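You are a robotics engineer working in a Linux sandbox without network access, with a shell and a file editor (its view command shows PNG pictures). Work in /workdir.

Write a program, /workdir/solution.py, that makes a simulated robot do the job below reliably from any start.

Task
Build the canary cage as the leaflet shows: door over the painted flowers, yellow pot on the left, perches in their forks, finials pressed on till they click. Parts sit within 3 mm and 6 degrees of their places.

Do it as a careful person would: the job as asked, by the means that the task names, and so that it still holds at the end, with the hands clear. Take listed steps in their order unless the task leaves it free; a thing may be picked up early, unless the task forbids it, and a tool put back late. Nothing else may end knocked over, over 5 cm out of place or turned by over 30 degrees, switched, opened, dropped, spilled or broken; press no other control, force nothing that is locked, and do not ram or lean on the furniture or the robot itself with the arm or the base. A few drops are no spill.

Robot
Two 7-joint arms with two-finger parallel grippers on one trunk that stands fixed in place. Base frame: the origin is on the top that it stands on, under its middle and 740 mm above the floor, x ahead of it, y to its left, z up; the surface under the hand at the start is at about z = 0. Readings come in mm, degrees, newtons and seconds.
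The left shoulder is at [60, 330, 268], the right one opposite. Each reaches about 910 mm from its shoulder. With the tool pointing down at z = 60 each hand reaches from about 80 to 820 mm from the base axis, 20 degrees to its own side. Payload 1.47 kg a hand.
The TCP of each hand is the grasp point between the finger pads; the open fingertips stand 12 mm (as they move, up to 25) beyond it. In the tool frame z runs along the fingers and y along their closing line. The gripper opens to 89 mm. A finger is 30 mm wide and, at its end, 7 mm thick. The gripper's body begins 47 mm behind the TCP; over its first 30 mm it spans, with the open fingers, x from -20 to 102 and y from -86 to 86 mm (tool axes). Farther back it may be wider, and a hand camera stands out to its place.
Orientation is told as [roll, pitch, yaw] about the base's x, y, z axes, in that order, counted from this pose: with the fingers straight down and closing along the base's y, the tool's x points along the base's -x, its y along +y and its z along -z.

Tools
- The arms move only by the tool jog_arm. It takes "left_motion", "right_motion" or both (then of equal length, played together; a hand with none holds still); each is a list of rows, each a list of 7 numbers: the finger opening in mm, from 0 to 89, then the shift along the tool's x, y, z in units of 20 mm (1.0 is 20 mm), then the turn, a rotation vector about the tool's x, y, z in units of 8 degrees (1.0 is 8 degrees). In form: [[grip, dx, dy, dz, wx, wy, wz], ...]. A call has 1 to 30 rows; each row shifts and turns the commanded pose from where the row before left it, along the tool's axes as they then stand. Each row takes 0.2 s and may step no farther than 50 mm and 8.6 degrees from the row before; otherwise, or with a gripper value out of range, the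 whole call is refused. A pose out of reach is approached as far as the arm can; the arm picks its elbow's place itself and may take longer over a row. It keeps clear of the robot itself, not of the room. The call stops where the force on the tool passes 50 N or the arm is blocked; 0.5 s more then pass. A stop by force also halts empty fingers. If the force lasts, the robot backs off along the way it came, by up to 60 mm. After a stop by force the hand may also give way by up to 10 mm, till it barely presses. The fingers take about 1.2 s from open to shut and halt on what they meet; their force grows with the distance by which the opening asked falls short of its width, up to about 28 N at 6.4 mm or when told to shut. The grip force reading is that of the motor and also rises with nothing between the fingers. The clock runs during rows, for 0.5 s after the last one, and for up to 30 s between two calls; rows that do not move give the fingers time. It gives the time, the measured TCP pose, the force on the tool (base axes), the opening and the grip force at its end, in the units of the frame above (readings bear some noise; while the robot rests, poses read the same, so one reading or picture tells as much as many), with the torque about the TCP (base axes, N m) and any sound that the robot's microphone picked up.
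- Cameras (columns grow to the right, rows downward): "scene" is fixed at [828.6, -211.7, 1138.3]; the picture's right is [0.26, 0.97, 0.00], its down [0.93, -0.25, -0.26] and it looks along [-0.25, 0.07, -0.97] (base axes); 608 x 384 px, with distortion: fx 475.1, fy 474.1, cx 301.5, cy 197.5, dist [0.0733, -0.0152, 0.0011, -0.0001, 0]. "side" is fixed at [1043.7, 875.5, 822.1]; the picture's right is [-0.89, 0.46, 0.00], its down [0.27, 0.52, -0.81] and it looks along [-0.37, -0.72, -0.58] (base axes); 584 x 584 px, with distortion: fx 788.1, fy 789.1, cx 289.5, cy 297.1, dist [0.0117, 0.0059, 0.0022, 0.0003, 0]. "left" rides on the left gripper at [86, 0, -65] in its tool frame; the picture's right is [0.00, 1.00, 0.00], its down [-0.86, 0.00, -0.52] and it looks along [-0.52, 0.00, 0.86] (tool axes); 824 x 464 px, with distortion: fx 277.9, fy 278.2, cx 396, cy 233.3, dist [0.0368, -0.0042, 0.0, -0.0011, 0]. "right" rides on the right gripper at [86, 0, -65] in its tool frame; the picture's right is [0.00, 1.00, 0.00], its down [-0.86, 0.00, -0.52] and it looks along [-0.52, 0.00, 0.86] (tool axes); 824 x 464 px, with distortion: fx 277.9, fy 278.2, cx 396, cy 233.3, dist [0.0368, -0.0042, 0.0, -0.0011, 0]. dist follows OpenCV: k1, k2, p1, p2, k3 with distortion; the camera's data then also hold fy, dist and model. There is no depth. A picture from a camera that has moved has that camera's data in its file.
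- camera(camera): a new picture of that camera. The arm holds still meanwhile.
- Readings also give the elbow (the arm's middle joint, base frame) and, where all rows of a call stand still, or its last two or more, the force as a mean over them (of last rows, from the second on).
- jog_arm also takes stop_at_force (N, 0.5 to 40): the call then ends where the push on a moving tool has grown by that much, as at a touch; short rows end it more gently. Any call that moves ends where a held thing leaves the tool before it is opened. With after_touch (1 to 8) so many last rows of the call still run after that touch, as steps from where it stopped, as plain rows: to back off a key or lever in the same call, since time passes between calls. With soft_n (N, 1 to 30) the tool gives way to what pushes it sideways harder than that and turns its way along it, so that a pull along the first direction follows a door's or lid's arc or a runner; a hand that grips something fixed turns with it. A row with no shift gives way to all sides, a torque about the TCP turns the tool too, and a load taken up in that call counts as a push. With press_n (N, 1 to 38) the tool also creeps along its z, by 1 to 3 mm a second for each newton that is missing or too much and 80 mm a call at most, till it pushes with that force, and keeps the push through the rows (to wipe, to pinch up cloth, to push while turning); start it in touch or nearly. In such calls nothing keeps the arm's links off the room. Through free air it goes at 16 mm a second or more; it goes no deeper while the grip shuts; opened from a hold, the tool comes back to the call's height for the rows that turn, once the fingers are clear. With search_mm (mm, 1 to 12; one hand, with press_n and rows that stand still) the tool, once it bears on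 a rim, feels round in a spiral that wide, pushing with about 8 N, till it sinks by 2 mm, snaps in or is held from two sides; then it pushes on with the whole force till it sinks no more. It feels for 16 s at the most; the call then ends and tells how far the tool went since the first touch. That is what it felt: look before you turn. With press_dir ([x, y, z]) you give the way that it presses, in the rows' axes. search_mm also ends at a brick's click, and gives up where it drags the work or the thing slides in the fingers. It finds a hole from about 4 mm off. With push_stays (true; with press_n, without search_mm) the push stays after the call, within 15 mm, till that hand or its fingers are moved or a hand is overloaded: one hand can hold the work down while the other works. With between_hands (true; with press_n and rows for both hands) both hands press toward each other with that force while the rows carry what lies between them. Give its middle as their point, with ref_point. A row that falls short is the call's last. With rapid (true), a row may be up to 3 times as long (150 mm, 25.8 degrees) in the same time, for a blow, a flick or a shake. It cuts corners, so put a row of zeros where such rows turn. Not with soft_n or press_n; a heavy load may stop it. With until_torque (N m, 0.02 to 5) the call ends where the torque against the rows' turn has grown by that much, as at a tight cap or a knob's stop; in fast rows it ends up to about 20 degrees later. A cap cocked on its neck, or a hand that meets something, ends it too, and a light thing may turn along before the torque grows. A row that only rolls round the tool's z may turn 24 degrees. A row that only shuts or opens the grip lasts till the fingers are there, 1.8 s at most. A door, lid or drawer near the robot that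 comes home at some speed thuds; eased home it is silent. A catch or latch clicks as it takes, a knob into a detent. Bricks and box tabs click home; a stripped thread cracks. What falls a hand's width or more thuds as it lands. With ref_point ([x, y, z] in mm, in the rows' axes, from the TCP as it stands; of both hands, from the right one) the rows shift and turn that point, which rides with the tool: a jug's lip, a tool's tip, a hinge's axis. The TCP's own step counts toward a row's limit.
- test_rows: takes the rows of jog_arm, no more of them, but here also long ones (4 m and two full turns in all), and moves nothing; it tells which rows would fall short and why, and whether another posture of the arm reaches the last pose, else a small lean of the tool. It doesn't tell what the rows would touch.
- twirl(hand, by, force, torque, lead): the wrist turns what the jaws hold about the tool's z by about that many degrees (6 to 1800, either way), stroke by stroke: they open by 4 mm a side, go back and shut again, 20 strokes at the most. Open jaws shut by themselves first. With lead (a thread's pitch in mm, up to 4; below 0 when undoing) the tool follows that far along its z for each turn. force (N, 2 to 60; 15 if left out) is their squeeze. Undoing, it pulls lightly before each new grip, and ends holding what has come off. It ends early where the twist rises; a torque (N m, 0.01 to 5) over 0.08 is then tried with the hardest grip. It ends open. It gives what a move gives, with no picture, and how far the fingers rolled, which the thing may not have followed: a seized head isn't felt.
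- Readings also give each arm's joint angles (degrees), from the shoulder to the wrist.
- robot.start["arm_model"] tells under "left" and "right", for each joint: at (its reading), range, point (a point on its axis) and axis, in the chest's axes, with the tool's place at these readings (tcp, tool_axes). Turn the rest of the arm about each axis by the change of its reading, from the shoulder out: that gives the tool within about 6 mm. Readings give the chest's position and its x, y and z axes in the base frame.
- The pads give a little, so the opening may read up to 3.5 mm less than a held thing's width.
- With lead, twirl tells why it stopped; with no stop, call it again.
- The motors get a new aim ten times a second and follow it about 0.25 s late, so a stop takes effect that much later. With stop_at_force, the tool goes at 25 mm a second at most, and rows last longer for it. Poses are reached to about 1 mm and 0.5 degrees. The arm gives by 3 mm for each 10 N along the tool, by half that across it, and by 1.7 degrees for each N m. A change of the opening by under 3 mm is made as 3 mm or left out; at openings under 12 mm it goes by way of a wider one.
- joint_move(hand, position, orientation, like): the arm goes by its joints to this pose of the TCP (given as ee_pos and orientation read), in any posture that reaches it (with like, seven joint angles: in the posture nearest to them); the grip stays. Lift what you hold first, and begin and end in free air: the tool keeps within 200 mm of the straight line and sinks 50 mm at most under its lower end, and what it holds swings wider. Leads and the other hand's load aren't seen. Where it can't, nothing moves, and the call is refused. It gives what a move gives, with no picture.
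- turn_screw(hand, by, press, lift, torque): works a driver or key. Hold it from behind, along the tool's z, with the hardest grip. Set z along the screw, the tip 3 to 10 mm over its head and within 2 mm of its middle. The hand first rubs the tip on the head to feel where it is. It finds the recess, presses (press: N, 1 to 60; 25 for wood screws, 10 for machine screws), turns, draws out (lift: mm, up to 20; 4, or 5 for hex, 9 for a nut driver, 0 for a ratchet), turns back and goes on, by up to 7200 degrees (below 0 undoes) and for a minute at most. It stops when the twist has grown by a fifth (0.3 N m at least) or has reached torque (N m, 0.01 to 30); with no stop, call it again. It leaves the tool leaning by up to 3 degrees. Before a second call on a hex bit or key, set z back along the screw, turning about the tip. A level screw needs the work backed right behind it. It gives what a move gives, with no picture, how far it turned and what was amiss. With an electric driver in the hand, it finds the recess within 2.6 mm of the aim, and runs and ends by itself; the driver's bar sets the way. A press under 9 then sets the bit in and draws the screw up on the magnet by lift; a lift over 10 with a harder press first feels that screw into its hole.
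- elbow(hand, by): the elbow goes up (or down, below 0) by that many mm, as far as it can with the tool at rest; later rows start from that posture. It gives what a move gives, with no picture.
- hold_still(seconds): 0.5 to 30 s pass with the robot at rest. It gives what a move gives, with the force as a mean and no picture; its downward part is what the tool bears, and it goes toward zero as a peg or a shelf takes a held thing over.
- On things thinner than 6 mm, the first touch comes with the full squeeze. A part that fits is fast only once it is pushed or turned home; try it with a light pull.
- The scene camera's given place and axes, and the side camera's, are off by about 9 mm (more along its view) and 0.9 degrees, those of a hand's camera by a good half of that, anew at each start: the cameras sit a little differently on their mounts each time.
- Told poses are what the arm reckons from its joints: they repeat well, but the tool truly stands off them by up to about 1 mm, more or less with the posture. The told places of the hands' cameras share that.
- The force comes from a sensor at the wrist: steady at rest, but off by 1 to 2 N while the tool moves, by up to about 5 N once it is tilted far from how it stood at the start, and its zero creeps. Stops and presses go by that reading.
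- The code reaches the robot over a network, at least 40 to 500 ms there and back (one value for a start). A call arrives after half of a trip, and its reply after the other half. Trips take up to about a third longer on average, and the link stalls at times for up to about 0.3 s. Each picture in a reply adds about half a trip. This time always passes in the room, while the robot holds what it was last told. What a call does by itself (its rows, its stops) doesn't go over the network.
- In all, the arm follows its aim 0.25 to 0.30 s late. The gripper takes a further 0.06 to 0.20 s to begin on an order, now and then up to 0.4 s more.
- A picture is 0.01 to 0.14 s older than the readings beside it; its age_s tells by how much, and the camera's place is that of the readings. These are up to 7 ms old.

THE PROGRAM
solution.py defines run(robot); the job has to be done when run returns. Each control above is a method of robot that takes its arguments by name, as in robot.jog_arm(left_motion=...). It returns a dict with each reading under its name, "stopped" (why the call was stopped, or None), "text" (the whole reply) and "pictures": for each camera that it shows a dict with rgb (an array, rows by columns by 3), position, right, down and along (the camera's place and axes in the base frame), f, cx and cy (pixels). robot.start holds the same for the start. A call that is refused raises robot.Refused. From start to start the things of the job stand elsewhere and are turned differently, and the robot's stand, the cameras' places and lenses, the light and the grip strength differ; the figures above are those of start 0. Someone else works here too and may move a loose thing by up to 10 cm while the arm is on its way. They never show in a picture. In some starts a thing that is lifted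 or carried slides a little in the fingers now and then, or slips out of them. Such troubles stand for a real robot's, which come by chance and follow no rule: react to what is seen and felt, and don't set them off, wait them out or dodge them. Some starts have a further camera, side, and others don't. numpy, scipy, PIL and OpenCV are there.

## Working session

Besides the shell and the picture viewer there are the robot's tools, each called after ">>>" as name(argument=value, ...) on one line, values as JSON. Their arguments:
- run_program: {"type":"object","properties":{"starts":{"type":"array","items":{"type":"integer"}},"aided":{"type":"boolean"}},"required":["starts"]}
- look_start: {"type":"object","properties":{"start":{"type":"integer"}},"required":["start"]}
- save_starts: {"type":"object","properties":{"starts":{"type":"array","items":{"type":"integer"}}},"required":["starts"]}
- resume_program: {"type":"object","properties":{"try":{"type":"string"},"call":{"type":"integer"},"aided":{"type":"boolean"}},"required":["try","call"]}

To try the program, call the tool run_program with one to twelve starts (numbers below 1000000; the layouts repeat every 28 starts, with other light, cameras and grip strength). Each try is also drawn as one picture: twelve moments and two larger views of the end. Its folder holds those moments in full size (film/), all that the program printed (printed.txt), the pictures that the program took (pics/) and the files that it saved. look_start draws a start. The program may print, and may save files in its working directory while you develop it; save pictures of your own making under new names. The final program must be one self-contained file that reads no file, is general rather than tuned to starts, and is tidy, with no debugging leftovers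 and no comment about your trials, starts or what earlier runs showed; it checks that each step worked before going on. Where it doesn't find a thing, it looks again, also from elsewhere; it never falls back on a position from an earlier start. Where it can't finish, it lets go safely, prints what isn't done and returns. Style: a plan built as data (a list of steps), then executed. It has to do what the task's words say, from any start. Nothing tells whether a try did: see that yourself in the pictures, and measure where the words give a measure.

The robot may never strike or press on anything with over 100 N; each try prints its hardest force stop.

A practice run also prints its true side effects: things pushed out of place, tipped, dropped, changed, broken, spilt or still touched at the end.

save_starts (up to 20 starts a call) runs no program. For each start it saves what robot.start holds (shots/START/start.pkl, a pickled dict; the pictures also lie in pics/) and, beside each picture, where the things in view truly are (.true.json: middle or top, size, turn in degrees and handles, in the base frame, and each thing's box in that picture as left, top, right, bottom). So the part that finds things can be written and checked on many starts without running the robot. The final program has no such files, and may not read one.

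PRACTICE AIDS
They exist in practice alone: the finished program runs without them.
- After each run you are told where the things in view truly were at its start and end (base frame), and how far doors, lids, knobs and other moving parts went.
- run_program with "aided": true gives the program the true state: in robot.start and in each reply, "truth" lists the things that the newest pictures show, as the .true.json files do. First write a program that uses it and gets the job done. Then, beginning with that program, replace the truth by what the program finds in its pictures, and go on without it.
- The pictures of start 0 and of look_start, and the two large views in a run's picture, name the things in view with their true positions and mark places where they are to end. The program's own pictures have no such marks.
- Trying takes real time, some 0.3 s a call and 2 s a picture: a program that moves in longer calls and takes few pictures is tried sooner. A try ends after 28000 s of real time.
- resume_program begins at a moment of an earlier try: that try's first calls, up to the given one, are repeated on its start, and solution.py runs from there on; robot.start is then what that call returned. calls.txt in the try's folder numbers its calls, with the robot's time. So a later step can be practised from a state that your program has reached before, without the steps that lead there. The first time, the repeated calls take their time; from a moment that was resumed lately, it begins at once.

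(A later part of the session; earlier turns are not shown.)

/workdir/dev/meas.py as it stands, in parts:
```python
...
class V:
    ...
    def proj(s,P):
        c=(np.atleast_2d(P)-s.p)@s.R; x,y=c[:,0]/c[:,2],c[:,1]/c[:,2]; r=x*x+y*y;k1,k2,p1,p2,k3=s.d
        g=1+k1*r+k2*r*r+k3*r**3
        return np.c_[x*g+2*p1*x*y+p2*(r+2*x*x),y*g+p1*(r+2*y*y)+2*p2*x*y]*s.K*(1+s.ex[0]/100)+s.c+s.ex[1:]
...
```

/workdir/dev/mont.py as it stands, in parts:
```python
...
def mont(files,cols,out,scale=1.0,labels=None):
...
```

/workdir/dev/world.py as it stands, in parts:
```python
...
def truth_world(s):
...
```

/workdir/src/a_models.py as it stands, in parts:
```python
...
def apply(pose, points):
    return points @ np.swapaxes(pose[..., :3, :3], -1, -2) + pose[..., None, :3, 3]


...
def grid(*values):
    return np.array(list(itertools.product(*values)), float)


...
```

```bash
cd /workdir && cat solution.py && cat dev/meas.py dev/world.py dev/t13.py dev/truth.py dev/mont.py
```

```text
import numpy as np, cv2, pickle, json, os, time
from scipy.spatial.transform import Rotation as Rot
R0=np.diag([-1.,1,-1])
def rpy(r,p,y): return Rot.from_euler('xyz',[r,p,y],degrees=True).as_matrix()@R0
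def to_rpy(R): return Rot.from_matrix(R@R0).as_euler('xyz',degrees=True)
class Bot:
    def __init__(s,robot):
        s.r=robot; s.last=robot.start; s.grip={'left':89,'right':89}; s.shots=[]
    def pose(s,h): return np.array(s.last[h+'_ee_pos'],float), rpy(*s.last[h+'_orientation'])
    def rows(s,h,p,R,grip,step=40,ang=8):
        p0,Ra=s.pose(h)
        rv=Rot.from_matrix(Ra.T@R).as_rotvec(degrees=True)
        n=int(max(1,np.ceil(np.linalg.norm(p-p0)/step),np.ceil(np.linalg.norm(rv)/ang)))
        out=[];Rc=Ra
        for i in range(n):
            out.append([grip,*(Rc.T@(p-p0)/n/20),*(rv/n/8)])
            Rc=Rc@Rot.from_rotvec(rv/n,degrees=True).as_matrix()
        return [[float(v) for v in r] for r in out]
    def go(s,h,p,R=None,grip=None,step=40,**kw):
        p=np.array(p,float)
        if R is None: R=s.pose(h)[1]
        if grip is not None: s.grip[h]=grip
        rows=s.rows(h,p,R,s.grip[h],step)
        for i in range(0,len(rows),30):
            s.last=s.r.jog_arm(**{h+'_motion':rows[i:i+30]},**kw)
            if s.last['stopped']: break
        q,Rq=s.pose(h)
        print(h,'go',p.round(1),to_rpy(R).round(1),'->',q,s.last[h+'_orientation'],'j',s.last[h+'_joint angles'],'F',s.last[h+'_contact_force'],'w',s.last[h+'_grip_width'],s.last['stopped'],'t',s.last['time'],list(s.last['pictures']))
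        return s.last
    def jm(s,h,p,R,**kw):
        try:
            s.last=s.r.joint_move(hand=h,position=[float(v) for v in p],orientation=[float(v) for v in to_rpy(R)],**kw)
            print(h,'jm',s.last[h+'_ee_pos'],s.last[h+'_orientation'],'j',s.last[h+'_joint angles'],s.last['stopped'],'t',s.last['time'])
        except s.r.Refused as e: print('refused',e)
    def cam(s,c):
        r=s.r.camera(camera=c); return r['pictures'][c]
class Kin:
    def __init__(s,m,chest=np.array([0,0,268.])):
        s.at=np.array(m['at']);s.rng=np.array(m['range']);s.pt=np.array(m['point'])+chest;s.ax=np.array(m['axis'],float)
        s.ax/=np.linalg.norm(s.ax,axis=1)[:,None]
        s.tcp=np.array(m['tcp'])+chest; s.R=Rot.from_matrix(np.array(m['tool_axes']).T).as_matrix()
    def fk(s,q):
        R=np.eye(3);t=np.zeros(3);P=[];A=[]
        Rs=Rot.from_rotvec(s.ax*(np.array(q)-s.at)[:,None],degrees=True).as_matrix()
        for i in range(7):
            P.append(R@s.pt[i]+t);A.append(R@s.ax[i])
            t=t+R@(s.pt[i]-Rs[i]@s.pt[i]);R=R@Rs[i]
        return R@s.tcp+t,R@s.R,np.array(P),np.array(A)
    def ik(s,p,R,q0,j3=0.,it=60):
        q=np.array(q0,float)
        for _ in range(it):
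            pp,RR,P,A=s.fk(q)
            e=np.r_[p-pp,200*Rot.from_matrix(R@RR.T).as_rotvec()]
            J=np.vstack([np.cross(A,pp-P).T,200*A.T])
            Jp=J.T@np.linalg.inv(J@J.T+100*np.eye(6))
            n=np.zeros(7);n[2]=np.radians(j3-q[2])*.5
            d=Jp@e+(np.eye(7)-Jp@J)@n
            d*=min(1,.4/max(np.abs(d).max(),1e-9))
            q+=np.degrees(d)
            q[6]=(q[6]+180)%360-180
            q[:6]=np.clip(q[:6],s.rng[:6,0],s.rng[:6,1])
            if np.abs(d).max()<1e-4: break
        return q,np.linalg.norm(e)
class Bot(Bot):
    def __init__(s,robot):
        super().__init__(robot); s.cmd={h:s.pose(h) for h in('left','right')}
        s.K={h:Kin(robot.start['arm_model'][h]) for h in('left','right')}
    def show(s,h,tag=''):
        L=s.last
        print(tag,h[0],L[h+'_ee_pos'],L[h+'_orientation'],'F',L[h+'_contact_force'],'T',L[h+'_torque'],'w',L[h+'_grip_width'],L[h+'_finger_force'],'t',L['time'],L['stopped'] or '')
    def go(s,h,p=None,R=None,grip=None,step=40,wait=0,tag='go',**kw):
        p0,Ra=s.cmd[h]
        p=p0 if p is None else np.array(p,float)
        if R is None: R=Ra
        if grip is not None: s.grip[h]=grip
        rv=Rot.from_matrix(Ra.T@R).as_rotvec(degrees=True)
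        n=int(max(1,np.ceil(np.linalg.norm(p-p0)/step),np.ceil(np.linalg.norm(rv)/8)))
        rows=[];Rc=Ra
        for i in range(n):
            rows.append([float(v) for v in [s.grip[h],*(Rc.T@(p-p0)/n/20),*(rv/n/8)]])
            Rc=Rc@Rot.from_rotvec(rv/n,degrees=True).as_matrix()
        rows+=[[s.grip[h],0,0,0,0,0,0]]*wait
        s.cmd[h]=(p,R)
        for i in range(0,len(rows),30):
            s.last=s.r.jog_arm(**{h+'_motion':rows[i:i+30]},**kw)
            if s.last['stopped'] or 'press_n' in kw: s.cmd[h]=s.pose(h);break
        s.show(h,f'{tag} {p.round(1)}')
        return s.last
    def rel(s,h,d,**kw): return s.go(h,s.cmd[h][0]+d,**kw)
    def hold(s,h,t=.5):
        s.last=s.r.hold_still(seconds=t); s.show(h,'hold')
    def jm(s,h,p,R):
        q,e=s.K[h].ik(np.array(p,float),R,[0,0,0,100,0,70,0])
        super().jm(h,p,R,like=[float(v) for v in q]); s.cmd[h]=(np.array(p,float),R)
    def cam(s,c):
        r=s.r.camera(camera=c); s.truth=r.get('truth'); p=r['pictures'][c]
        print('  cam',c,p['position'],p['age_s']); return p
    def tr(s,name):
        T=s.truth['things'] if isinstance(s.truth,dict) else s.truth
        print('  truth',[(t['centre'],t['yaw'],t['tilt']) for t in T if t['name']==name])
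def run(robot):
    b=Bot(robot);h='right'
    def j(): print('   j',b.last['right_joint angles'],b.last['right_elbow'])
    j()
    b.go(h,[600,-400,250],rpy(0,0,180),grip=35);j()
    b.go(h,[700,-520,150]);j()
    b.go(h,[748.5,-552,90],step=10);j();b.cam('side');b.cam('left')
    b.go(h,[520,-400,380]);j()
    b.jm(h,[520,-400,380],rpy(0,0,180))
    b.go(h,[700,-520,150]);j()
    b.go(h,[748.5,-552,60],step=10);j();b.cam('side')
    b.go(h,[748.5,-552,90],rpy(0,-30,180),step=10);j()
    for p in([830,-590,60],[720,-600,70]):
        b.go(h,p,rpy(0,-40,160),step=20);j()
    b.cam(h)
    b.go(h,[520,-400,380],rpy(0,0,180));j()
    b.go(h,[560,-200,300],rpy(40,0,250));j()
    b.go(h,[560,-200,300],rpy(0,-40,90));j()
    b.go(h,[520,-400,380],rpy(0,0,180));j()
    b.last=robot.elbow(hand=h,by=50);j();print(b.last['text'])
"""dev-only: measure dimensions by fitting parametric wireframes to pictures"""
import numpy as np, cv2, json
from scipy.spatial.transform import Rotation as Rot
from scipy.optimize import least_squares
np.set_printoptions(precision=2,suppress=True,linewidth=200)
class V:
    def __init__(s,f):
        j=json.load(open(f.replace('.png','.json'))); s.f=f
        s.bgr=cv2.imread(f); s.img=cv2.GaussianBlur((s.bgr.astype(np.float32)/128)**2*128,(0,0),.6)
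        s.R0=Rot.from_matrix(np.array([j['right'],j['down'],j['along']]).T).as_matrix(); s.p0=np.array(j['position'])
        s.K=np.array([j['f'],j['fy']]);s.c=np.array([j['cx'],j['cy']]);s.d=j['dist']; s.set(np.zeros(6))
    def set(s,e):
        s.p=s.p0+s.R0@e[:3]; s.R=s.R0@Rot.from_rotvec(e[3:6],degrees=True).as_matrix()
        s.ex=e[6:] if len(e)>6 else np.zeros(3)
    def proj(s,P):
        c=(np.atleast_2d(P)-s.p)@s.R; x,y=c[:,0]/c[:,2],c[:,1]/c[:,2]; r=x*x+y*y;k1,k2,p1,p2,k3=s.d
        g=1+k1*r+k2*r*r+k3*r**3
        return np.c_[x*g+2*p1*x*y+p2*(r+2*x*x),y*g+p1*(r+2*y*y)+2*p2*x*y]*s.K*(1+s.ex[0]/100)+s.c+s.ex[1:]
    def ray(s,uv):
        K=np.array([[s.K[0],0,s.c[0]],[0,s.K[1],s.c[1]],[0,0,1]])
        n=cv2.undistortPoints(np.array(uv,float).reshape(-1,1,2),K,np.array(s.d,float)).reshape(-1,2)
        return np.c_[n,np.ones(len(n))]@s.R.T
    def hit(s,uv,z,ax=2):
        r=s.ray(uv); return s.p+r*((z-s.p[ax])/r[:,ax])[:,None]
def seg(a,b,n=12):
    a,b=np.array(a,float),np.array(b,float);t=np.linspace(.12,.88,n)[:,None]
    return np.c_[a+(b-a)*t,np.tile((b-a)/np.linalg.norm(b-a),(n,1))]
def rect(cx,cy,z,sx,sy,n=12):
    c=[(cx-sx/2,cy-sy/2,z),(cx+sx/2,cy-sy/2,z),(cx+sx/2,cy+sy/2,z),(cx-sx/2,cy+sy/2,z)]
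    return np.vstack([seg(c[i],c[(i+1)%4],n) for i in range(4)])
def circ(cx,cy,z,r,n=24):
    a=np.arange(n)*2*np.pi/n
    return np.c_[cx+r*np.cos(a),cy+r*np.sin(a),z+0*a,-np.sin(a),np.cos(a),0*a]
def place(S,x,y,z,yaw):
    R=Rot.from_euler('z',yaw,degrees=True).as_matrix()
    return np.c_[S[:,:3]@R.T+[x,y,z],S[:,3:]@R.T]
def match(v,S,r):
    u=v.proj(S[:,:3]);t=v.proj(S[:,:3]+.5*S[:,3:])-u;t/=np.linalg.norm(t,axis=1)[:,None];n=np.c_[-t[:,1],t[:,0]]
    o=np.arange(-r-1,r+1.01,.5)
    pr=0
    for k in(-1,0,1):
        q=(u[:,None]+n[:,None]*o[None,:,None]+k*t[:,None]).astype(np.float32)
        pr=pr+cv2.remap(v.img,q[...,0],q[...,1],cv2.INTER_LINEAR)/3
    g=np.linalg.norm(pr[:,2:]-pr[:,:-2],axis=2);o=o[1:-1]
    i=g[:,1:-1].argmax(1)+1;I=np.arange(len(u));a,b,c=g[I,i-1],g[I,i],g[I,i+1]
    d=o[i]+.25*(a-c)/np.minimum(a-2*b+c,-1e-6)
    h,w=v.img.shape[:2]
    ok=(b>3)&(b>=a)&(b>=c)&(u[:,0]>3)&(u[:,0]<w-3)&(u[:,1]>3)&(u[:,1]<h-3)&((S[:,:3]-v.p)@v.R[:,2]>20)&(pr.max(2).min(1)>-1)&(pr.max(2).max(1)>15)
    return u+n*d[:,None],n,ok
def fit(views,model,par,free,e,free_e=(),rs=(8,5,3,2,1.5,1.5),quiet=False):
    par=dict(par);e=np.array(e,float);fe=list(free_e)
    def unpack(x):
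        p=dict(par);p.update(zip(free,x));ee=e.copy();ee[fe]=x[len(free):];return p,ee
    x=np.r_[[par[k] for k in free],e[fe]]
    for r in rs:
        p,ee=unpack(x);S=model(p);M=[]
        for v in views: v.set(ee);M.append(match(v,S,r))
        def res(x):
            p,ee=unpack(x);S=model(p);o=[]
            for v,(m,n,ok) in zip(views,M):
                v.set(ee);o.append(((v.proj(S[ok,:3])-m[ok])*n[ok]).sum(1))
            return np.concatenate(o)
        s=least_squares(res,x,loss='cauchy',f_scale=max(r/6,.25),diff_step=None,x_scale=1.);x=s.x
    p,ee=unpack(x)
    for v in views: v.set(ee)
    if not quiet: print({k:round(float(p[k]),2) for k in free},'e',ee,'n',len(s.fun),'med',np.median(np.abs(s.fun)).round(3))
    return p,ee
def draw(v,S,box=None,sc=3):
    im=cv2.resize(v.bgr,None,fx=sc,fy=sc,interpolation=cv2.INTER_CUBIC)
    if S is not None:
      for u in v.proj(S[:,:3]):
        if abs(u).max()<3000: cv2.circle(im,tuple(int(round(((a+.5)*sc-.5)*8)) for a in u),8,(255,0,255),-1,cv2.LINE_AA,3)
    if box: im=im[box[1]*sc:box[3]*sc,box[0]*sc:box[2]*sc]
    return im
def ortho(v,o,ax,ay,w,h,sc):
    xs,ys=np.meshgrid(np.arange(w[0],w[1],1/sc),np.arange(h[1],h[0],-1/sc))
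    u=v.proj(o+xs.reshape(-1,1)*ax+ys.reshape(-1,1)*ay).reshape(*xs.shape,2).astype(np.float32)
    im=cv2.remap(v.bgr,u[...,0],u[...,1],cv2.INTER_CUBIC)
    for x in range(int(np.ceil(w[0]/10))*10,w[1],10): cv2.line(im,(int((x-w[0])*sc),0),(int((x-w[0])*sc),9999),(255,255,0) if x else (0,0,255),1)
    for y in range(int(np.ceil(h[0]/10))*10,h[1],10):
        cv2.line(im,(0,int((h[1]-y)*sc)),(9999,int((h[1]-y)*sc)),(255,255,0),1);cv2.putText(im,str(y),(2,int((h[1]-y)*sc)-2),0,.4,(0,255,255))
    return im
import sys;sys.path.insert(0,'/workdir/dev')
from truth import things
import time
np.set_printoptions(precision=1,suppress=True,linewidth=200)
def truth_world(s):
    T=things(s);g=lambda n:[t for t in T if t['name']==n]
    P={}
    def add(n,m,pose,holder=None):
        p=P[n]=Part(n,m);p.put(pose,holder);return p
    b=g('cage base')[0];add('base',base_model(),flat(*b['centre'][:2],0,b['yaw']))
    d=g('door panel')[0];board=add('board',board_model(),flat(*d['centre'][:2],0,d['yaw']-90)@shift(0,40))
    for n,m,l in RACKED:add(n,m,board.pose@l,board)
    for n,k,m in(('tray','floor tray',tray_model()),('roof','cage roof',roof_model())):
        t=g(k)[0];add(n,m,flat(*t['centre'][:2],t['foot_top_z'][0],t['yaw']))
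    for n,k,m,r in(('yellow pot','seed pot',pot_model('yellow'),18),('blue pot','water pot',pot_model('blue'),18),('finial 1','finial',FINIAL,9)):
        if not g(k): continue
        t=g(k)[0];h=m.middle[2]
        add(n,m,shift(*t['centre'])@turn(Z,t['yaw'])@turn(Y,-90 if t['tilt']>60 else 0)@shift(z=-h))
    add('leaflet',leaflet_model(),flat(353,-399,0,93) if s!=1 else flat(600,-480,0,-60))
    return P
exec(''.join(open(f'src/{f}.py').read() for f in('a_models','c_arm','d_plan'))+open('dev/world.py').read())
arms=[Kinematics((60,330,268)),Kinematics((60,-330,268))];arms[0].n='L';arms[1].n='R'
for s in map(int,sys.argv[1:]):
    P=truth_world(s);B=P['base'];t0=time.time()
    steps=[('tray',Seat(B,shift(z=24),10,25,3)),('yellow pot',Seat(B,shift(-55,0,27.5),9,24)),('blue pot',Seat(B,shift(55,0,27.5),9,24))]
    steps+=[(f'post {i+1}',Seat(B,flat(*SOCKETS[i],10,90*i),24,38)) for i in range(4)]
    steps+=[('back panel',Seat(B,flat(0,70,34,180),141,168)),('end panel 1',Seat(B,flat(-105,0,34,90),141,168)),('end panel 2',Seat(B,flat(105,0,34,90),141,168)),('door panel',Seat(B,flat(0,-70,34,0),141,168))]
    steps+=[(f'perch {i+1}',Seat(B,flat(x,0,107,90)@turn(Y,-90),8,88)) for i,x in enumerate((-44,44))]
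    steps+=[('roof',Seat(B,shift(z=175),19,34))]
    steps+=[('finial 1',Seat(B,shift(*SOCKETS[i],182),12,26,6)) for i in range(4)]
    out=[]
    for n,seat in steps:
        if n not in P: continue
        p=P[n];o=n[0]+n[-1]+':';old=p.pose
        for k in range(4):
            solids=[x for q in P.values() if q is not p for x in q.solids()]
            leg=plan_leg(arms,p,seat,P['board'],solids)
            if leg is None: o+='FAIL';p.put(seat.pose,B);break
            tl=lambda T:int(round(angle_between((T@leg.grasp.tool)[:3,2],np.array([0,0,-1.]))))
            o+=f'{leg.arm.n}{tl(leg.source)}'+(f'/{tl(leg.goal)}' if tl(leg.goal)!=tl(leg.source) else '')
            p.put(leg.goal,leg.seat.holder)
            if leg.seat.final:break
        if n.startswith('fin'):p.put(old)
        out.append(o)
    print(s,' '.join(out),'%.0fs'%(time.time()-t0),flush=True)
import json,glob,pickle
def things(s):
    out=[]
    for f in sorted(glob.glob(f'/workdir/shots/{s}/pics/*.true.json')):
        for t in json.load(open(f))['things']:
            if not any(o['name']==t['name'] and o['centre']==t['centre'] for o in out): out.append(t)
    return out
if __name__=='__main__':
    import sys
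    for s in map(int,sys.argv[1:]):
        st=pickle.load(open(f'/workdir/shots/{s}/start.pkl','rb'))
        print('---',s,list(st['pictures']),st['left_ee_pos'],st['right_ee_pos'])
        for t in things(s):
            print('  ',t['name'],[int(v) for v in t['centre']],'yaw',t['yaw'],'tilt',t['tilt'], t['size'] if s==1 else '', {k:v for k,v in t.items() if k not in('name','centre','yaw','tilt','size','box','foot_top_z')} or '')
import cv2,numpy as np,sys
def mont(files,cols,out,scale=1.0,labels=None):
    ims=[cv2.imread(f) if isinstance(f,str) else f for f in files]
    ims=[cv2.resize(i,None,fx=scale,fy=scale,interpolation=cv2.INTER_AREA if scale<1 else cv2.INTER_CUBIC) for i in ims]
    h=max(i.shape[0] for i in ims);w=max(i.shape[1] for i in ims)
    rows=(len(ims)+cols-1)//cols
    M=np.zeros((rows*h,cols*w,3),np.uint8)
    for k,i in enumerate(ims):
        y,x=k//cols*h,k%cols*w
        M[y:y+i.shape[0],x:x+i.shape[1]]=i
        if labels: cv2.putText(M,str(labels[k]),(x+5,y+20),0,0.7,(0,255,255),2)
    cv2.imwrite(out,M)
```

View /workdir/start0/pics/000_scene.png

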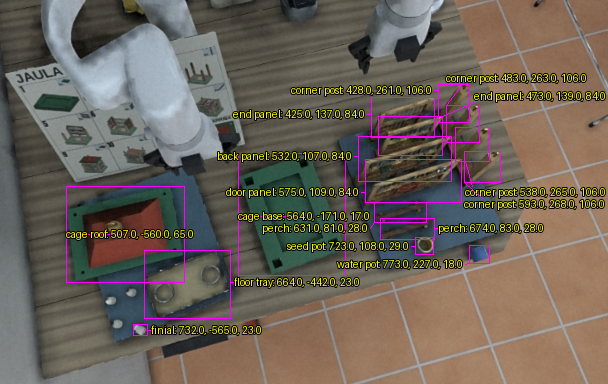

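```bash
cd /workdir && ls runs/*/pics | head -150; ls shots/0 shots/0/pics; cat shots/4/pics/000_scene.true.json | head -c 3000
```

```text
runs/003_start4/pics:
000_left.json
000_left.png
000_right.json
000_right.png
000_scene.json
000_scene.png
000_side.json
000_side.png

runs/004_start4/pics:
000_left.json
000_left.png
000_right.json
000_right.png
000_scene.json
000_scene.png
000_side.json
000_side.png
002_right.json
002_right.png
006_right.json
006_right.png
008_right.json
008_right.png
010_right.json
010_right.png
012_right.json
012_right.png
015_right.json
015_right.png
017_right.json
017_right.png
019_right.json
019_right.png
021_right.json
021_right.png
022_side.json
022_side.png

runs/005_start4/pics:
000_left.json
000_left.png
000_right.json
000_right.png
000_scene.json
000_scene.png
000_side.json
000_side.png
004_right.json
004_right.png
006_right.json
006_right.png
008_right.json
008_right.png
011_right.json
011_right.png
013_right.json
013_right.png
015_right.json
015_right.png
018_right.json
018_right.png
020_right.json
020_right.png
022_right.json
022_right.png
025_right.json
025_right.png
027_right.json
027_right.png
031_right.json
031_right.png
034_right.json
034_right.png
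036_right.json
036_right.png
040_right.json
040_right.png
045_left.json
045_left.png
047_left.json
047_left.png
049_left.json
049_left.png
052_left.json
052_left.png
054_left.json
054_left.png
056_left.json
056_left.png
060_left.json
060_left.png
063_left.json
063_left.png
066_left.json
066_left.png
068_left.json
068_left.png
070_side.json
070_side.png

runs/006_start4/pics:
000_left.json
000_left.png
000_right.json
000_right.png
000_scene.json
000_scene.png
000_side.json
000_side.png
010_right.json
010_right.png
026_right.json
026_right.png
028_right.json
028_right.png
032_right.json
032_right.png
035_right.json
035_right.png
037_right.json
037_right.png
040_right.json
040_right.png
042_right.json
042_right.png
044_right.json
044_right.png
047_right.json
047_right.png
049_right.json
049_right.png
052_right.json
052_right.png
066_side.json
066_side.png
068_side.json
068_side.png
072_side.json
072_side.png

runs/007_start4/pics:
000_left.json
000_left.png
000_right.json
000_right.png
000_scene.json
000_scene.png
000_side.json
shots/0:
pics
start.pkl

shots/0/pics:
000_left.json
000_left.png
000_left.true.json
000_right.json
000_right.png
000_right.true.json
000_scene.json
000_scene.png
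000_scene.true.json
000_side.json
000_side.png
000_side.true.json
{"time_s": 0.0, "things": [{"name": "cage base", "centre": [590.0, -170.0, 17.0], "size": [250.0, 180.0, 34.0], "yaw": 90.0, "tilt": 0, "foot_top_z": [0.0, 34.0], "box": [236, 189, 342, 277]}, {"name": "floor tray", "centre": [676.0, -432.0, 23.0], "size": [170.0, 100.0, 18.0], "yaw": 86.0, "tilt": 0, "foot_top_z": [14.0, 32.0], "box": [168, 265, 240, 320]}, {"name": "cage roof", "centre": [493.0, -468.0, 65.0], "size": [244.0, 174.0, 101.0], "yaw": 86.0, "tilt": 0, "foot_top_z": [14.0, 115.0], "box": [127, 196, 225, 277]}, {"name": "corner post", "centre": [430.0, 253.0, 106.0], "size": [20.0, 20.0, 184.0], "yaw": 90.0, "tilt": 0, "foot_top_z": [14.0, 198.0], "box": [398, 106, 418, 143]}, {"name": "corner post", "centre": [485.0, 253.0, 106.0], "size": [20.0, 20.0, 184.0], "yaw": 90.0, "tilt": 0, "foot_top_z": [14.0, 198.0], "box": [405, 123, 427, 158]}, {"name": "corner post", "centre": [540.0, 253.0, 106.0], "size": [20.0, 20.0, 184.0], "yaw": 90.0, "tilt": 0, "foot_top_z": [14.0, 198.0], "box": [413, 139, 436, 174]}, {"name": "corner post", "centre": [595.0, 253.0, 106.0], "size": [20.0, 20.0, 184.0], "yaw": 90.0, "tilt": 0, "foot_top_z": [14.0, 198.0], "box": [421, 156, 446, 189]}, {"name": "door panel", "centre": [570.0, 95.0, 84.0], "size": [197.0, 24.0, 140.0], "yaw": 90.0, "tilt": 0, "foot_top_z": [14.0, 154.0], "box": [341, 166, 414, 208]}, {"name": "back panel", "centre": [527.0, 95.0, 84.0], "size": [197.0, 20.0, 140.0], "yaw": -90.0, "tilt": 0, "foot_top_z": [14.0, 154.0], "box": [333, 148, 405, 192]}, {"name": "end panel", "centre": [470.0, 130.0, 84.0], "size": [127.0, 6.0, 140.0], "yaw": 90.0, "tilt": 0, "foot_top_z": [14.0, 154.0], "box": [350, 134, 398, 171]}, {"name": "end panel", "centre":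 [422.0, 130.0, 84.0], "size": [127.0, 6.0, 140.0], "yaw": 90.0, "tilt": 0, "foot_top_z": [14.0, 154.0], "box": [343, 120, 390, 157]}, {"name": "perch", "centre": [625.0, 65.0, 28.0], "size": [130.0, 12.0, 12.0], "yaw": 90.0, "tilt": 0, "foot_top_z": [22.0, 34.0], "box": [348, 206, 392, 224]}, {"name": "perch", "centre": [668.0, 65.0, 28.0], "size": [130.0, 12.0, 12.0], "yaw": 90.0, "tilt": 0, "foot_top_z": [22.0, 34.0], "box": [354, 219, 398, 238]}, {"name": "seed pot", "centre": [630.0, 180.0, 29.0], "size": [36.0, 36.0, 30.0], "yaw": 90.0, "tilt": 0, "foot_top_z": [14.0, 44.0], "box": [401, 196, 416, 211]}, {"name": "water pot", "centre": [667.0, 254.0, 29.0], "size": [36.0, 36.0, 30.0], "yaw": -9.0, "tilt": 0, "foot_top_z": [14.0, 44.0], "box": [430, 199, 446, 215]}, {"name": "finial", "centre": [748.0, -552.0, 15.0], "size": [18.0, 18.0, 29.0], "yaw": 22.0, "tilt": 0, "foot_top_z": [0.0, 29.0], "box": [162, 332, 171, 340]}]}
```

```bash
cd /workdir && python - <<'E'
import sys;sys.path.insert(0,'dev')
from mont import mont
mont([f'shots/{s}/pics/000_scene.png' for s in range(0,12)],3,'v/m0.png',1.0,list(range(12)))
mont([f'runs/007_start4/pics/{n}.png' for n in ('008_left','011_left','023_left','035_left','058_left','071_left','084_left','108_right')],2,'v/m1.png',1.0)
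E
ls runs/007_start4/pics/*.png | tr '\n' ' '
```

```text
runs/007_start4/pics/000_left.png runs/007_start4/pics/000_right.png runs/007_start4/pics/000_scene.png runs/007_start4/pics/000_side.png runs/007_start4/pics/008_left.png runs/007_start4/pics/011_left.png runs/007_start4/pics/015_left.png runs/007_start4/pics/017_left.png runs/007_start4/pics/020_left.png runs/007_start4/pics/023_left.png runs/007_start4/pics/026_left.png runs/007_start4/pics/028_left.png runs/007_start4/pics/032_left.png runs/007_start4/pics/035_left.png runs/007_start4/pics/037_right.png runs/007_start4/pics/040_right.png runs/007_start4/pics/042_right.png runs/007_start4/pics/045_right.png runs/007_start4/pics/055_left.png runs/007_start4/pics/058_left.png runs/007_start4/pics/062_left.png runs/007_start4/pics/064_right.png runs/007_start4/pics/067_right.png runs/007_start4/pics/071_left.png runs/007_start4/pics/072_right.png runs/007_start4/pics/075_left.png runs/007_start4/pics/079_left.png runs/007_start4/pics/084_left.png runs/007_start4/pics/087_left.png runs/007_start4/pics/094_right.png runs/007_start4/pics/108_right.png runs/007_start4/pics/111_right.png runs/007_start4/pics/115_right.png runs/007_start4/pics/118_left.png runs/007_start4/pics/121_left.png 
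```

View /workdir/v/m0.png

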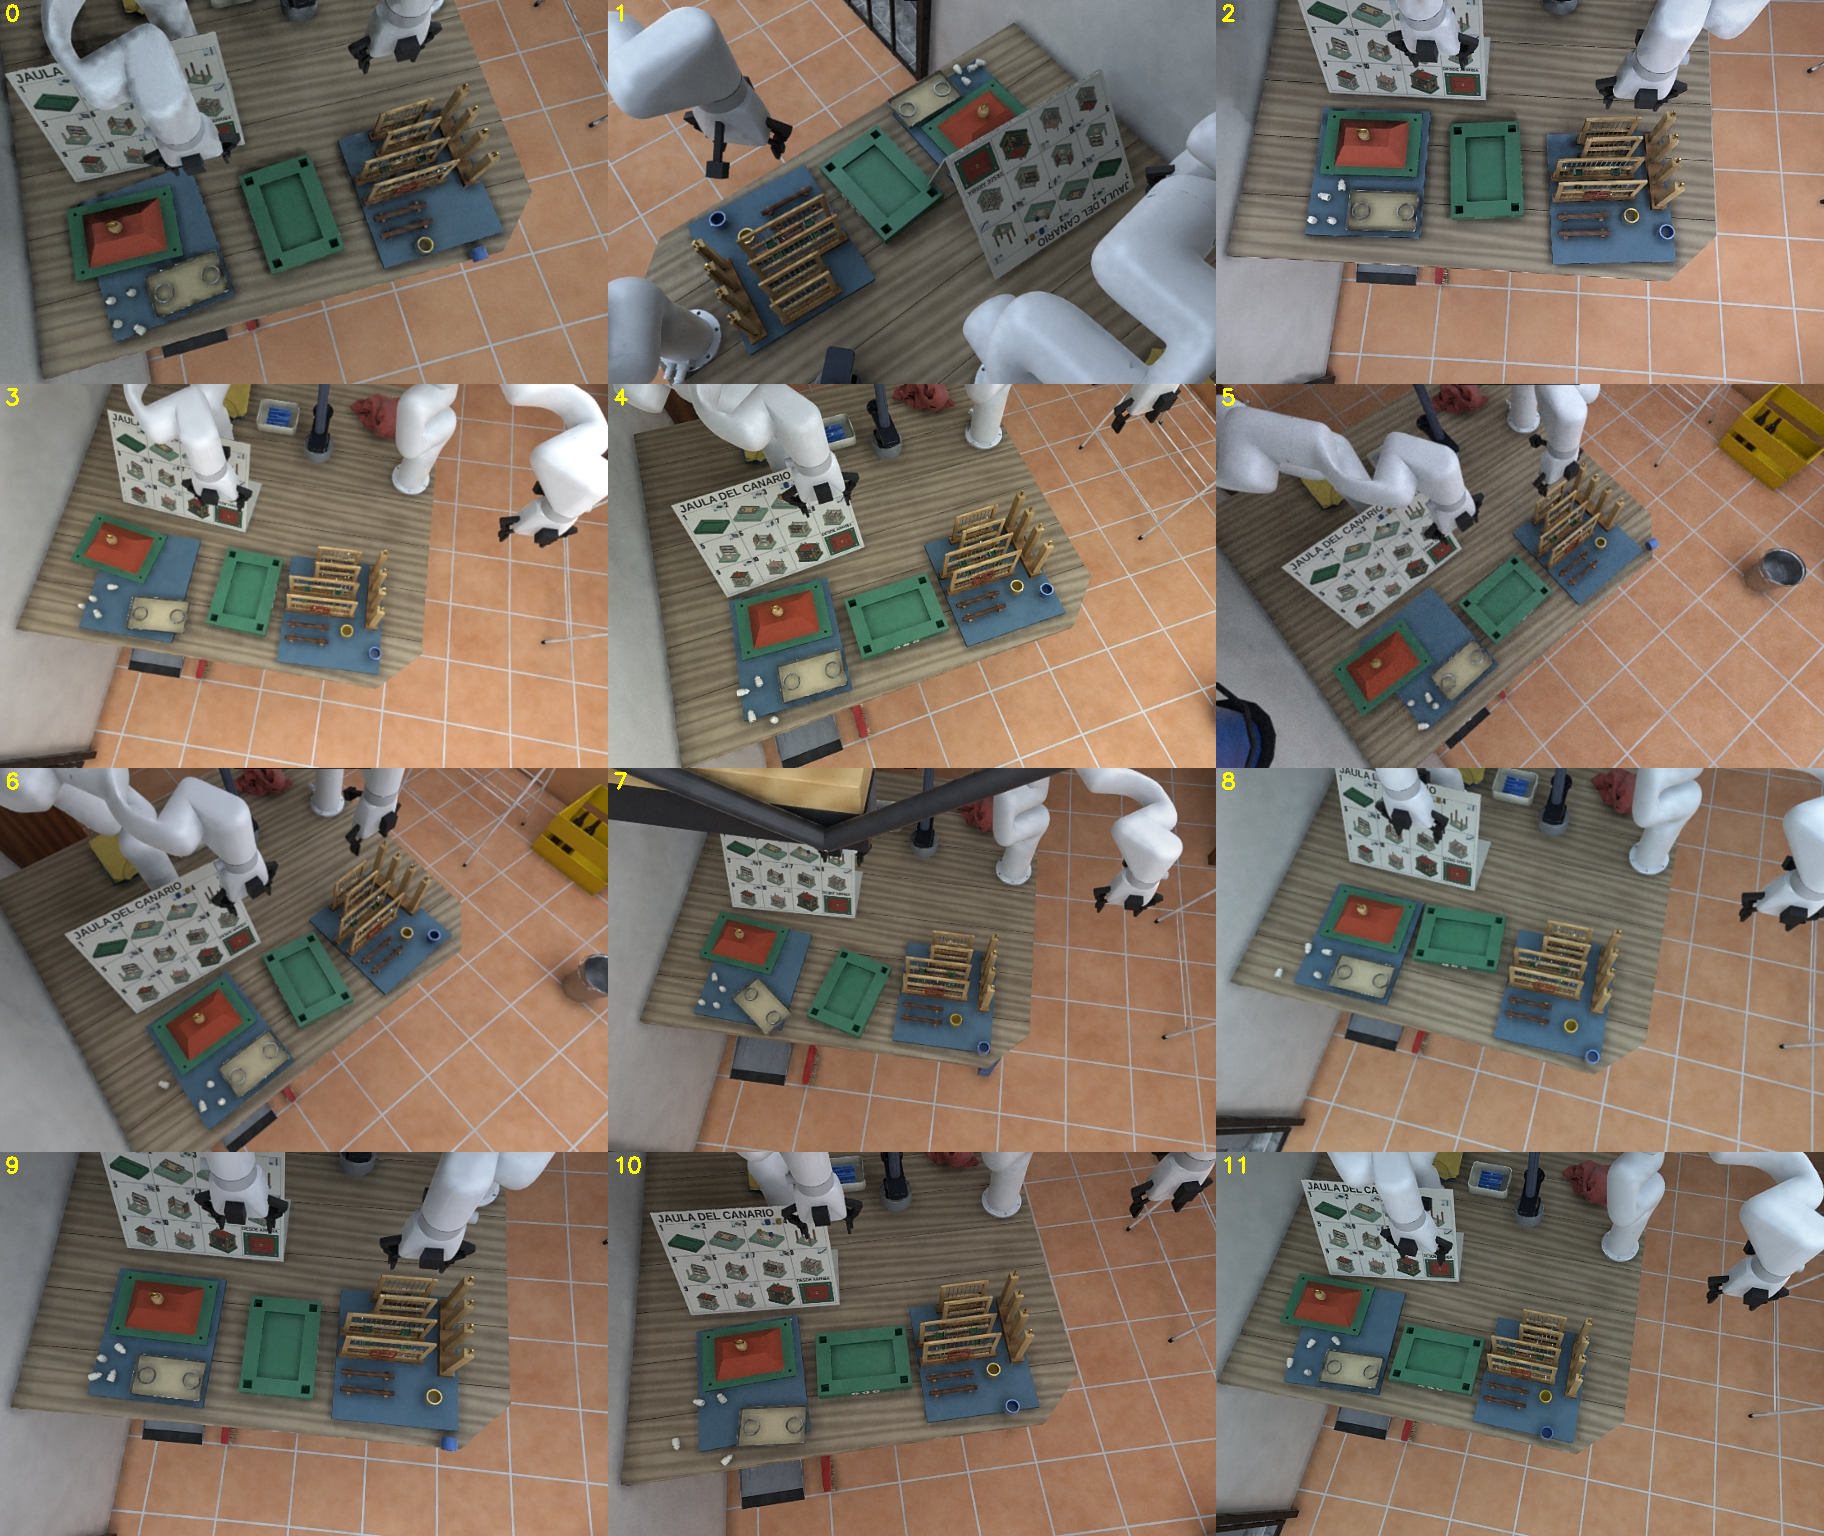

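View /workdir/v/m1.png

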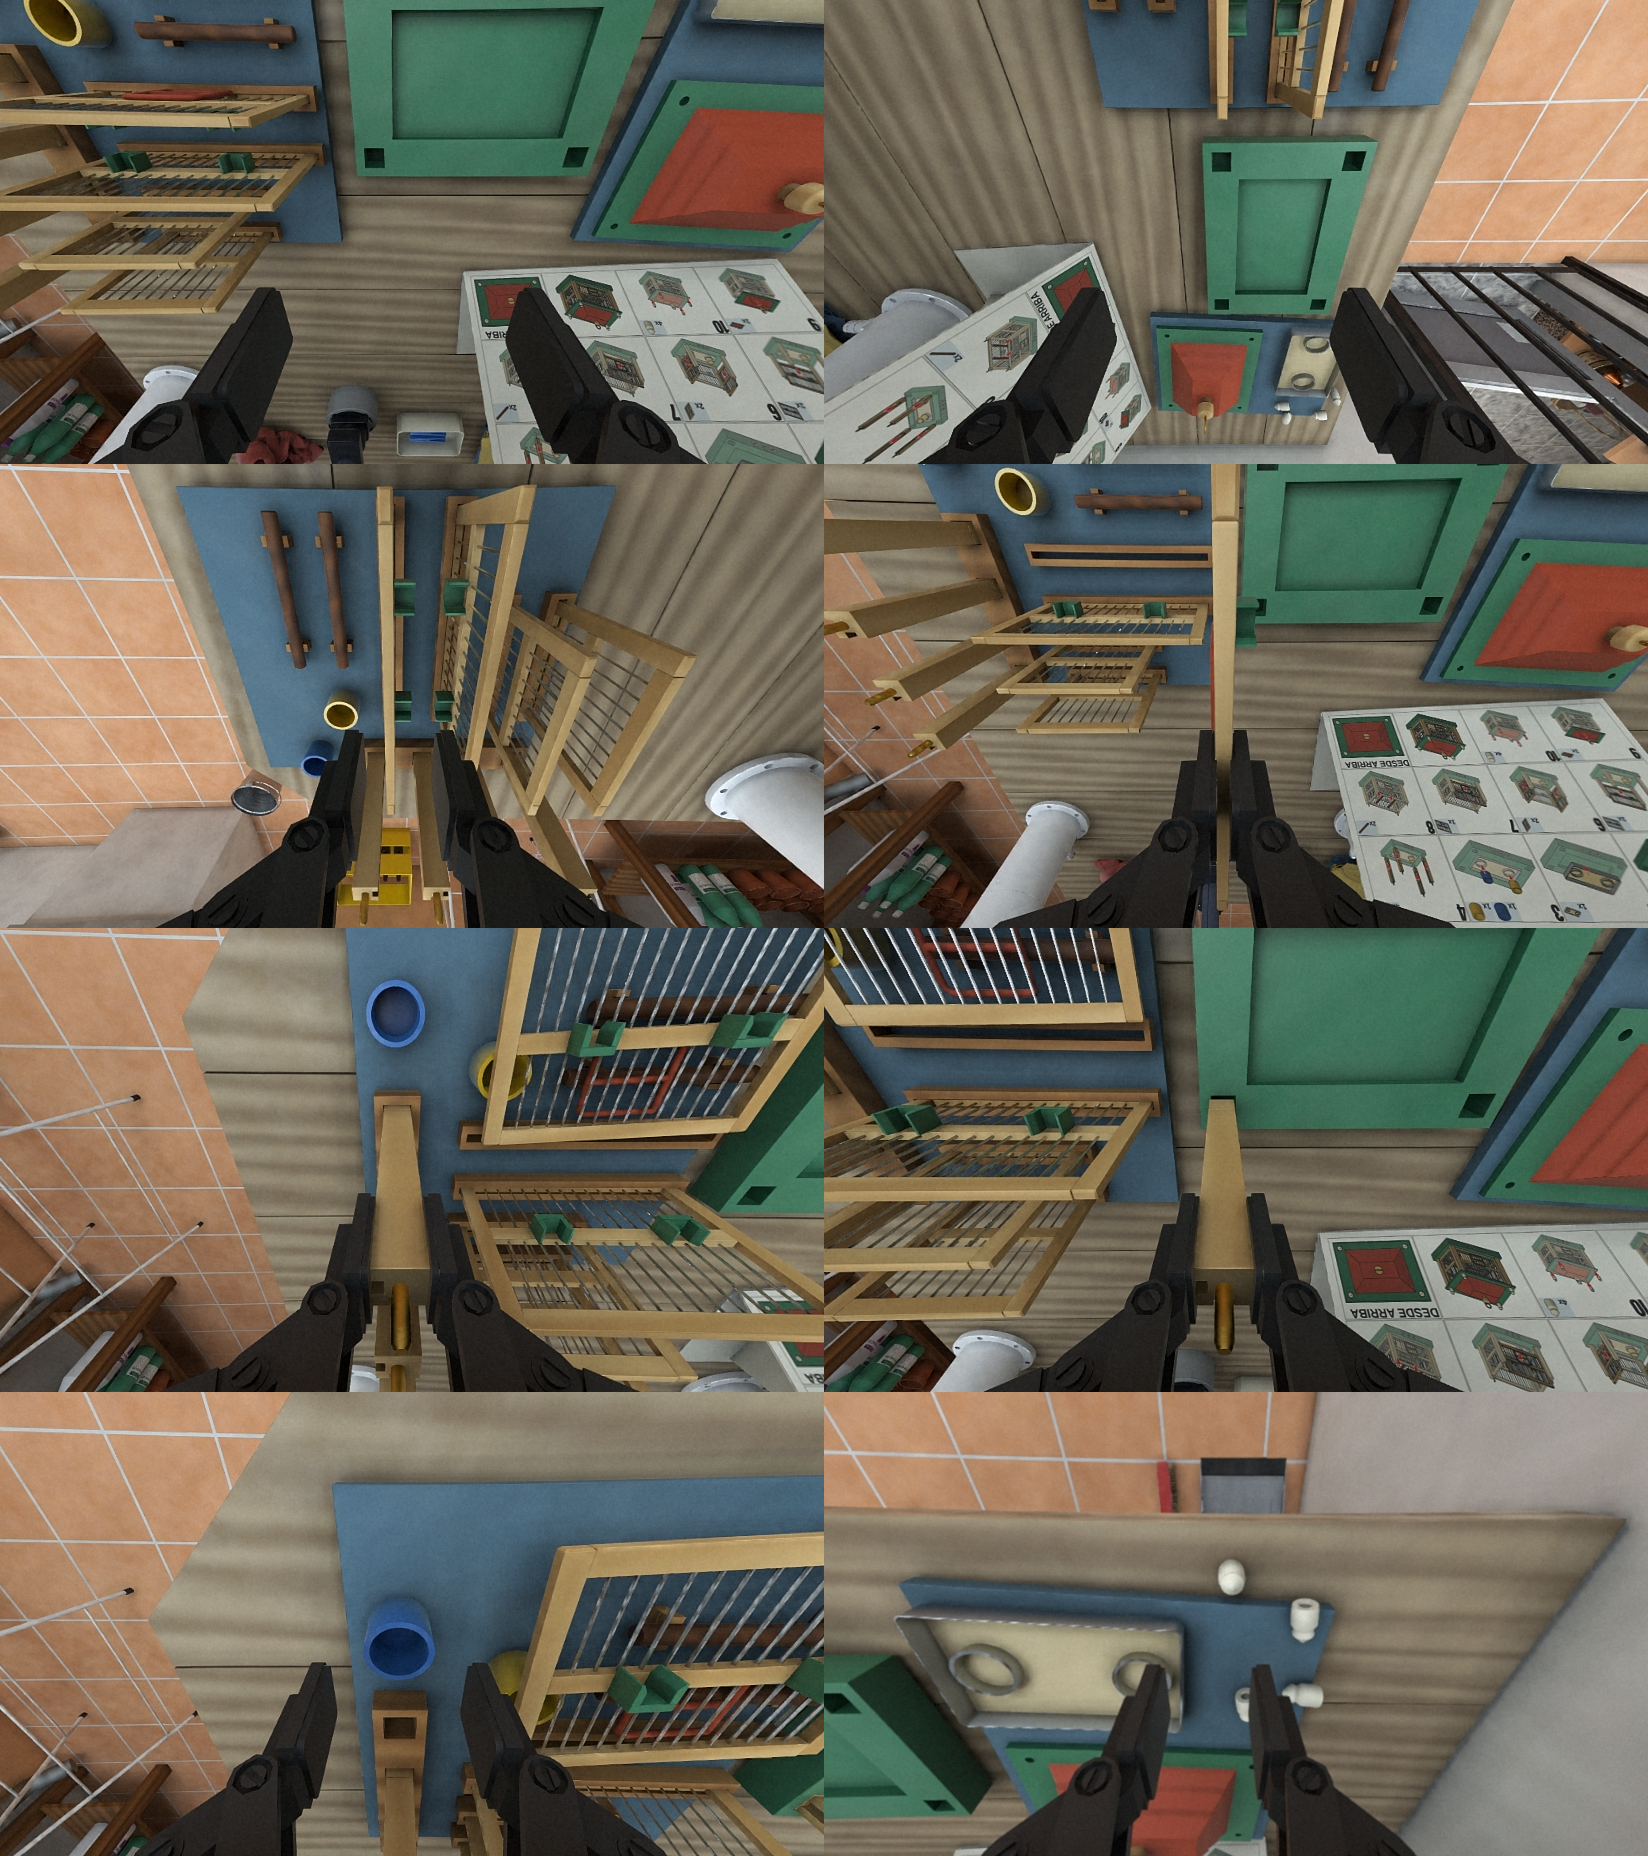

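```bash
cd /workdir && cat > dev/t15.py <<'E'
exec(''.join(open(f'src/{f}.py').read() for f in('a_models',))+open('dev/world.py').read())
from meas import V
import glob
np.set_printoptions(precision=2,suppress=True,linewidth=220)
def col(v,P):
    u=v.proj(P);h,w=v.bgr.shape[:2]
    ok=(u[:,0]>2)&(u[:,0]<w-3)&(u[:,1]>2)&(u[:,1]<h-3)&((P-v.p)@v.R[:,2]>20)
    if ok.sum()<3: return np.full(3,np.nan)
    u=u[ok].round().astype(int);c=v.bgr[u[:,1],u[:,0]].astype(float)+4
    return np.median(np.c_[np.log(c[:,2]/c[:,1]),np.log(c[:,0]/c[:,1]),np.log(c[:,1]/128)],0)
R={}
for s in range(28):
    P=truth_world(s)
    for cam in('scene','side'):
        f=f'shots/{s}/pics/000_{cam}.png'
        if not glob.glob(f):continue
        v=V(f);g=lambda n,pts:col(v,apply(P[n].pose,pts))
        r=dict(green=g('base',grid(range(-60,61,20),range(-30,31,10),[24])),
          mat=g('board',grid((130,140),range(-100,40,10),[14])),
          sand=g('tray',grid((-20,0,20),range(-25,26,10),[4])),
          red=g('roof',grid((-45,-35,35,45),range(-25,26,10),[40])),
          table=g('board',grid((-230,-210),range(-200,100,10),[0])))
        for k in r:R.setdefault((cam,k),[]).append(r[k])
for cam in('scene','side'):
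  for k in('green','mat','sand','red','table'):
    A=np.array(R[cam,k]);print(cam,k,np.nanmedian(A,0),np.nanstd(A,0),np.nanmin(A,0),np.nanmax(A,0))
    D=A-np.array(R[cam,'table']);print('     vs table',np.nanmedian(D,0),np.nanstd(D,0),np.nanmin(D,0),np.nanmax(D,0))
E
python dev/t15.py
python - <<'E'
import sys;sys.path.insert(0,'/workdir/dev')
from mont import mont
mont([f'/workdir/shots/{s}/pics/000_right.png' for s in range(0,24,2)],3,'/workdir/v/m0.png',.7,list(range(0,24,2)))
E
```

```text
scene green [-0.57 -0.18 -0.19] [0.04 0.03 0.11] [-0.65 -0.23 -0.36] [-0.49 -0.11  0.04]
     vs table [-0.65 -0.04  0.08] [0.04 0.01 0.07] [-0.69 -0.06 -0.04] [-0.54 -0.01  0.22]
scene mat [-0.3   0.2  -0.23] [0.04 0.03 0.13] [-0.42  0.14 -0.51] [-0.24  0.24  0.  ]
     vs table [-0.39  0.34  0.05] [0.03 0.02 0.1 ] [-0.41  0.24 -0.28] [-0.28  0.36  0.21]
scene sand [ 0.02 -0.15  0.16] [0.03 0.03 0.11] [-0.08 -0.2  -0.06] [ 0.07 -0.1   0.38]
     vs table [-0.05 -0.02  0.44] [0.01 0.01 0.08] [-0.07 -0.06  0.3 ] [-0.04  0.    0.58]
scene red [ 0.73 -0.26 -0.77] [0.04 0.04 0.12] [ 0.64 -0.33 -1.02] [ 0.8  -0.15 -0.56]
     vs table [ 0.66 -0.12 -0.51] [0.03 0.03 0.1 ] [ 0.59 -0.16 -0.67] [ 0.7  -0.02 -0.29]
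scene table [ 0.08 -0.14 -0.26] [0.03 0.03 0.12] [-0.03 -0.2  -0.46] [ 0.12 -0.08 -0.01]
     vs table [0. 0. 0.] [0. 0. 0.] [0. 0. 0.] [0. 0. 0.]
side green [-0.63 -0.2  -0.17] [0.06 0.03 0.1 ] [-0.69 -0.27 -0.42] [-0.46 -0.14  0.05]
     vs table [-0.74  0.04  0.09] [0.07 0.06 0.08] [-0.78 -0.06 -0.13] [-0.57  0.17  0.18]
side mat [-0.32  0.2  -0.22] [0.04 0.03 0.11] [-0.37  0.11 -0.47] [-0.2   0.24 -0.01]
     vs table [-0.43  0.43  0.05] [0.04 0.07 0.07] [-0.51  0.33 -0.06] [-0.38  0.57  0.17]
side sand [ 0.02 -0.16  0.18] [0.03 0.03 0.09] [-0.04 -0.23 -0.02] [ 0.14 -0.12  0.37]
     vs table [-0.1   0.09  0.47] [0.03 0.08 0.08] [-0.16 -0.03  0.25] [-0.05  0.21  0.57]
side red [ 0.73 -0.26 -0.7 ] [0.08 0.05 0.12] [ 0.47 -0.35 -0.97] [ 0.88 -0.15 -0.46]
     vs table [ 0.61 -0.01 -0.44] [0.08 0.08 0.08] [ 0.33 -0.13 -0.62] [ 0.68  0.12 -0.24]
side table [ 0.13 -0.26 -0.25] [0.04 0.07 0.12] [ 0.06 -0.38 -0.59] [ 0.23 -0.13  0.04]
     vs table [0. 0. 0.] [0. 0. 0.] [0. 0. 0.] [0. 0. 0.]
```

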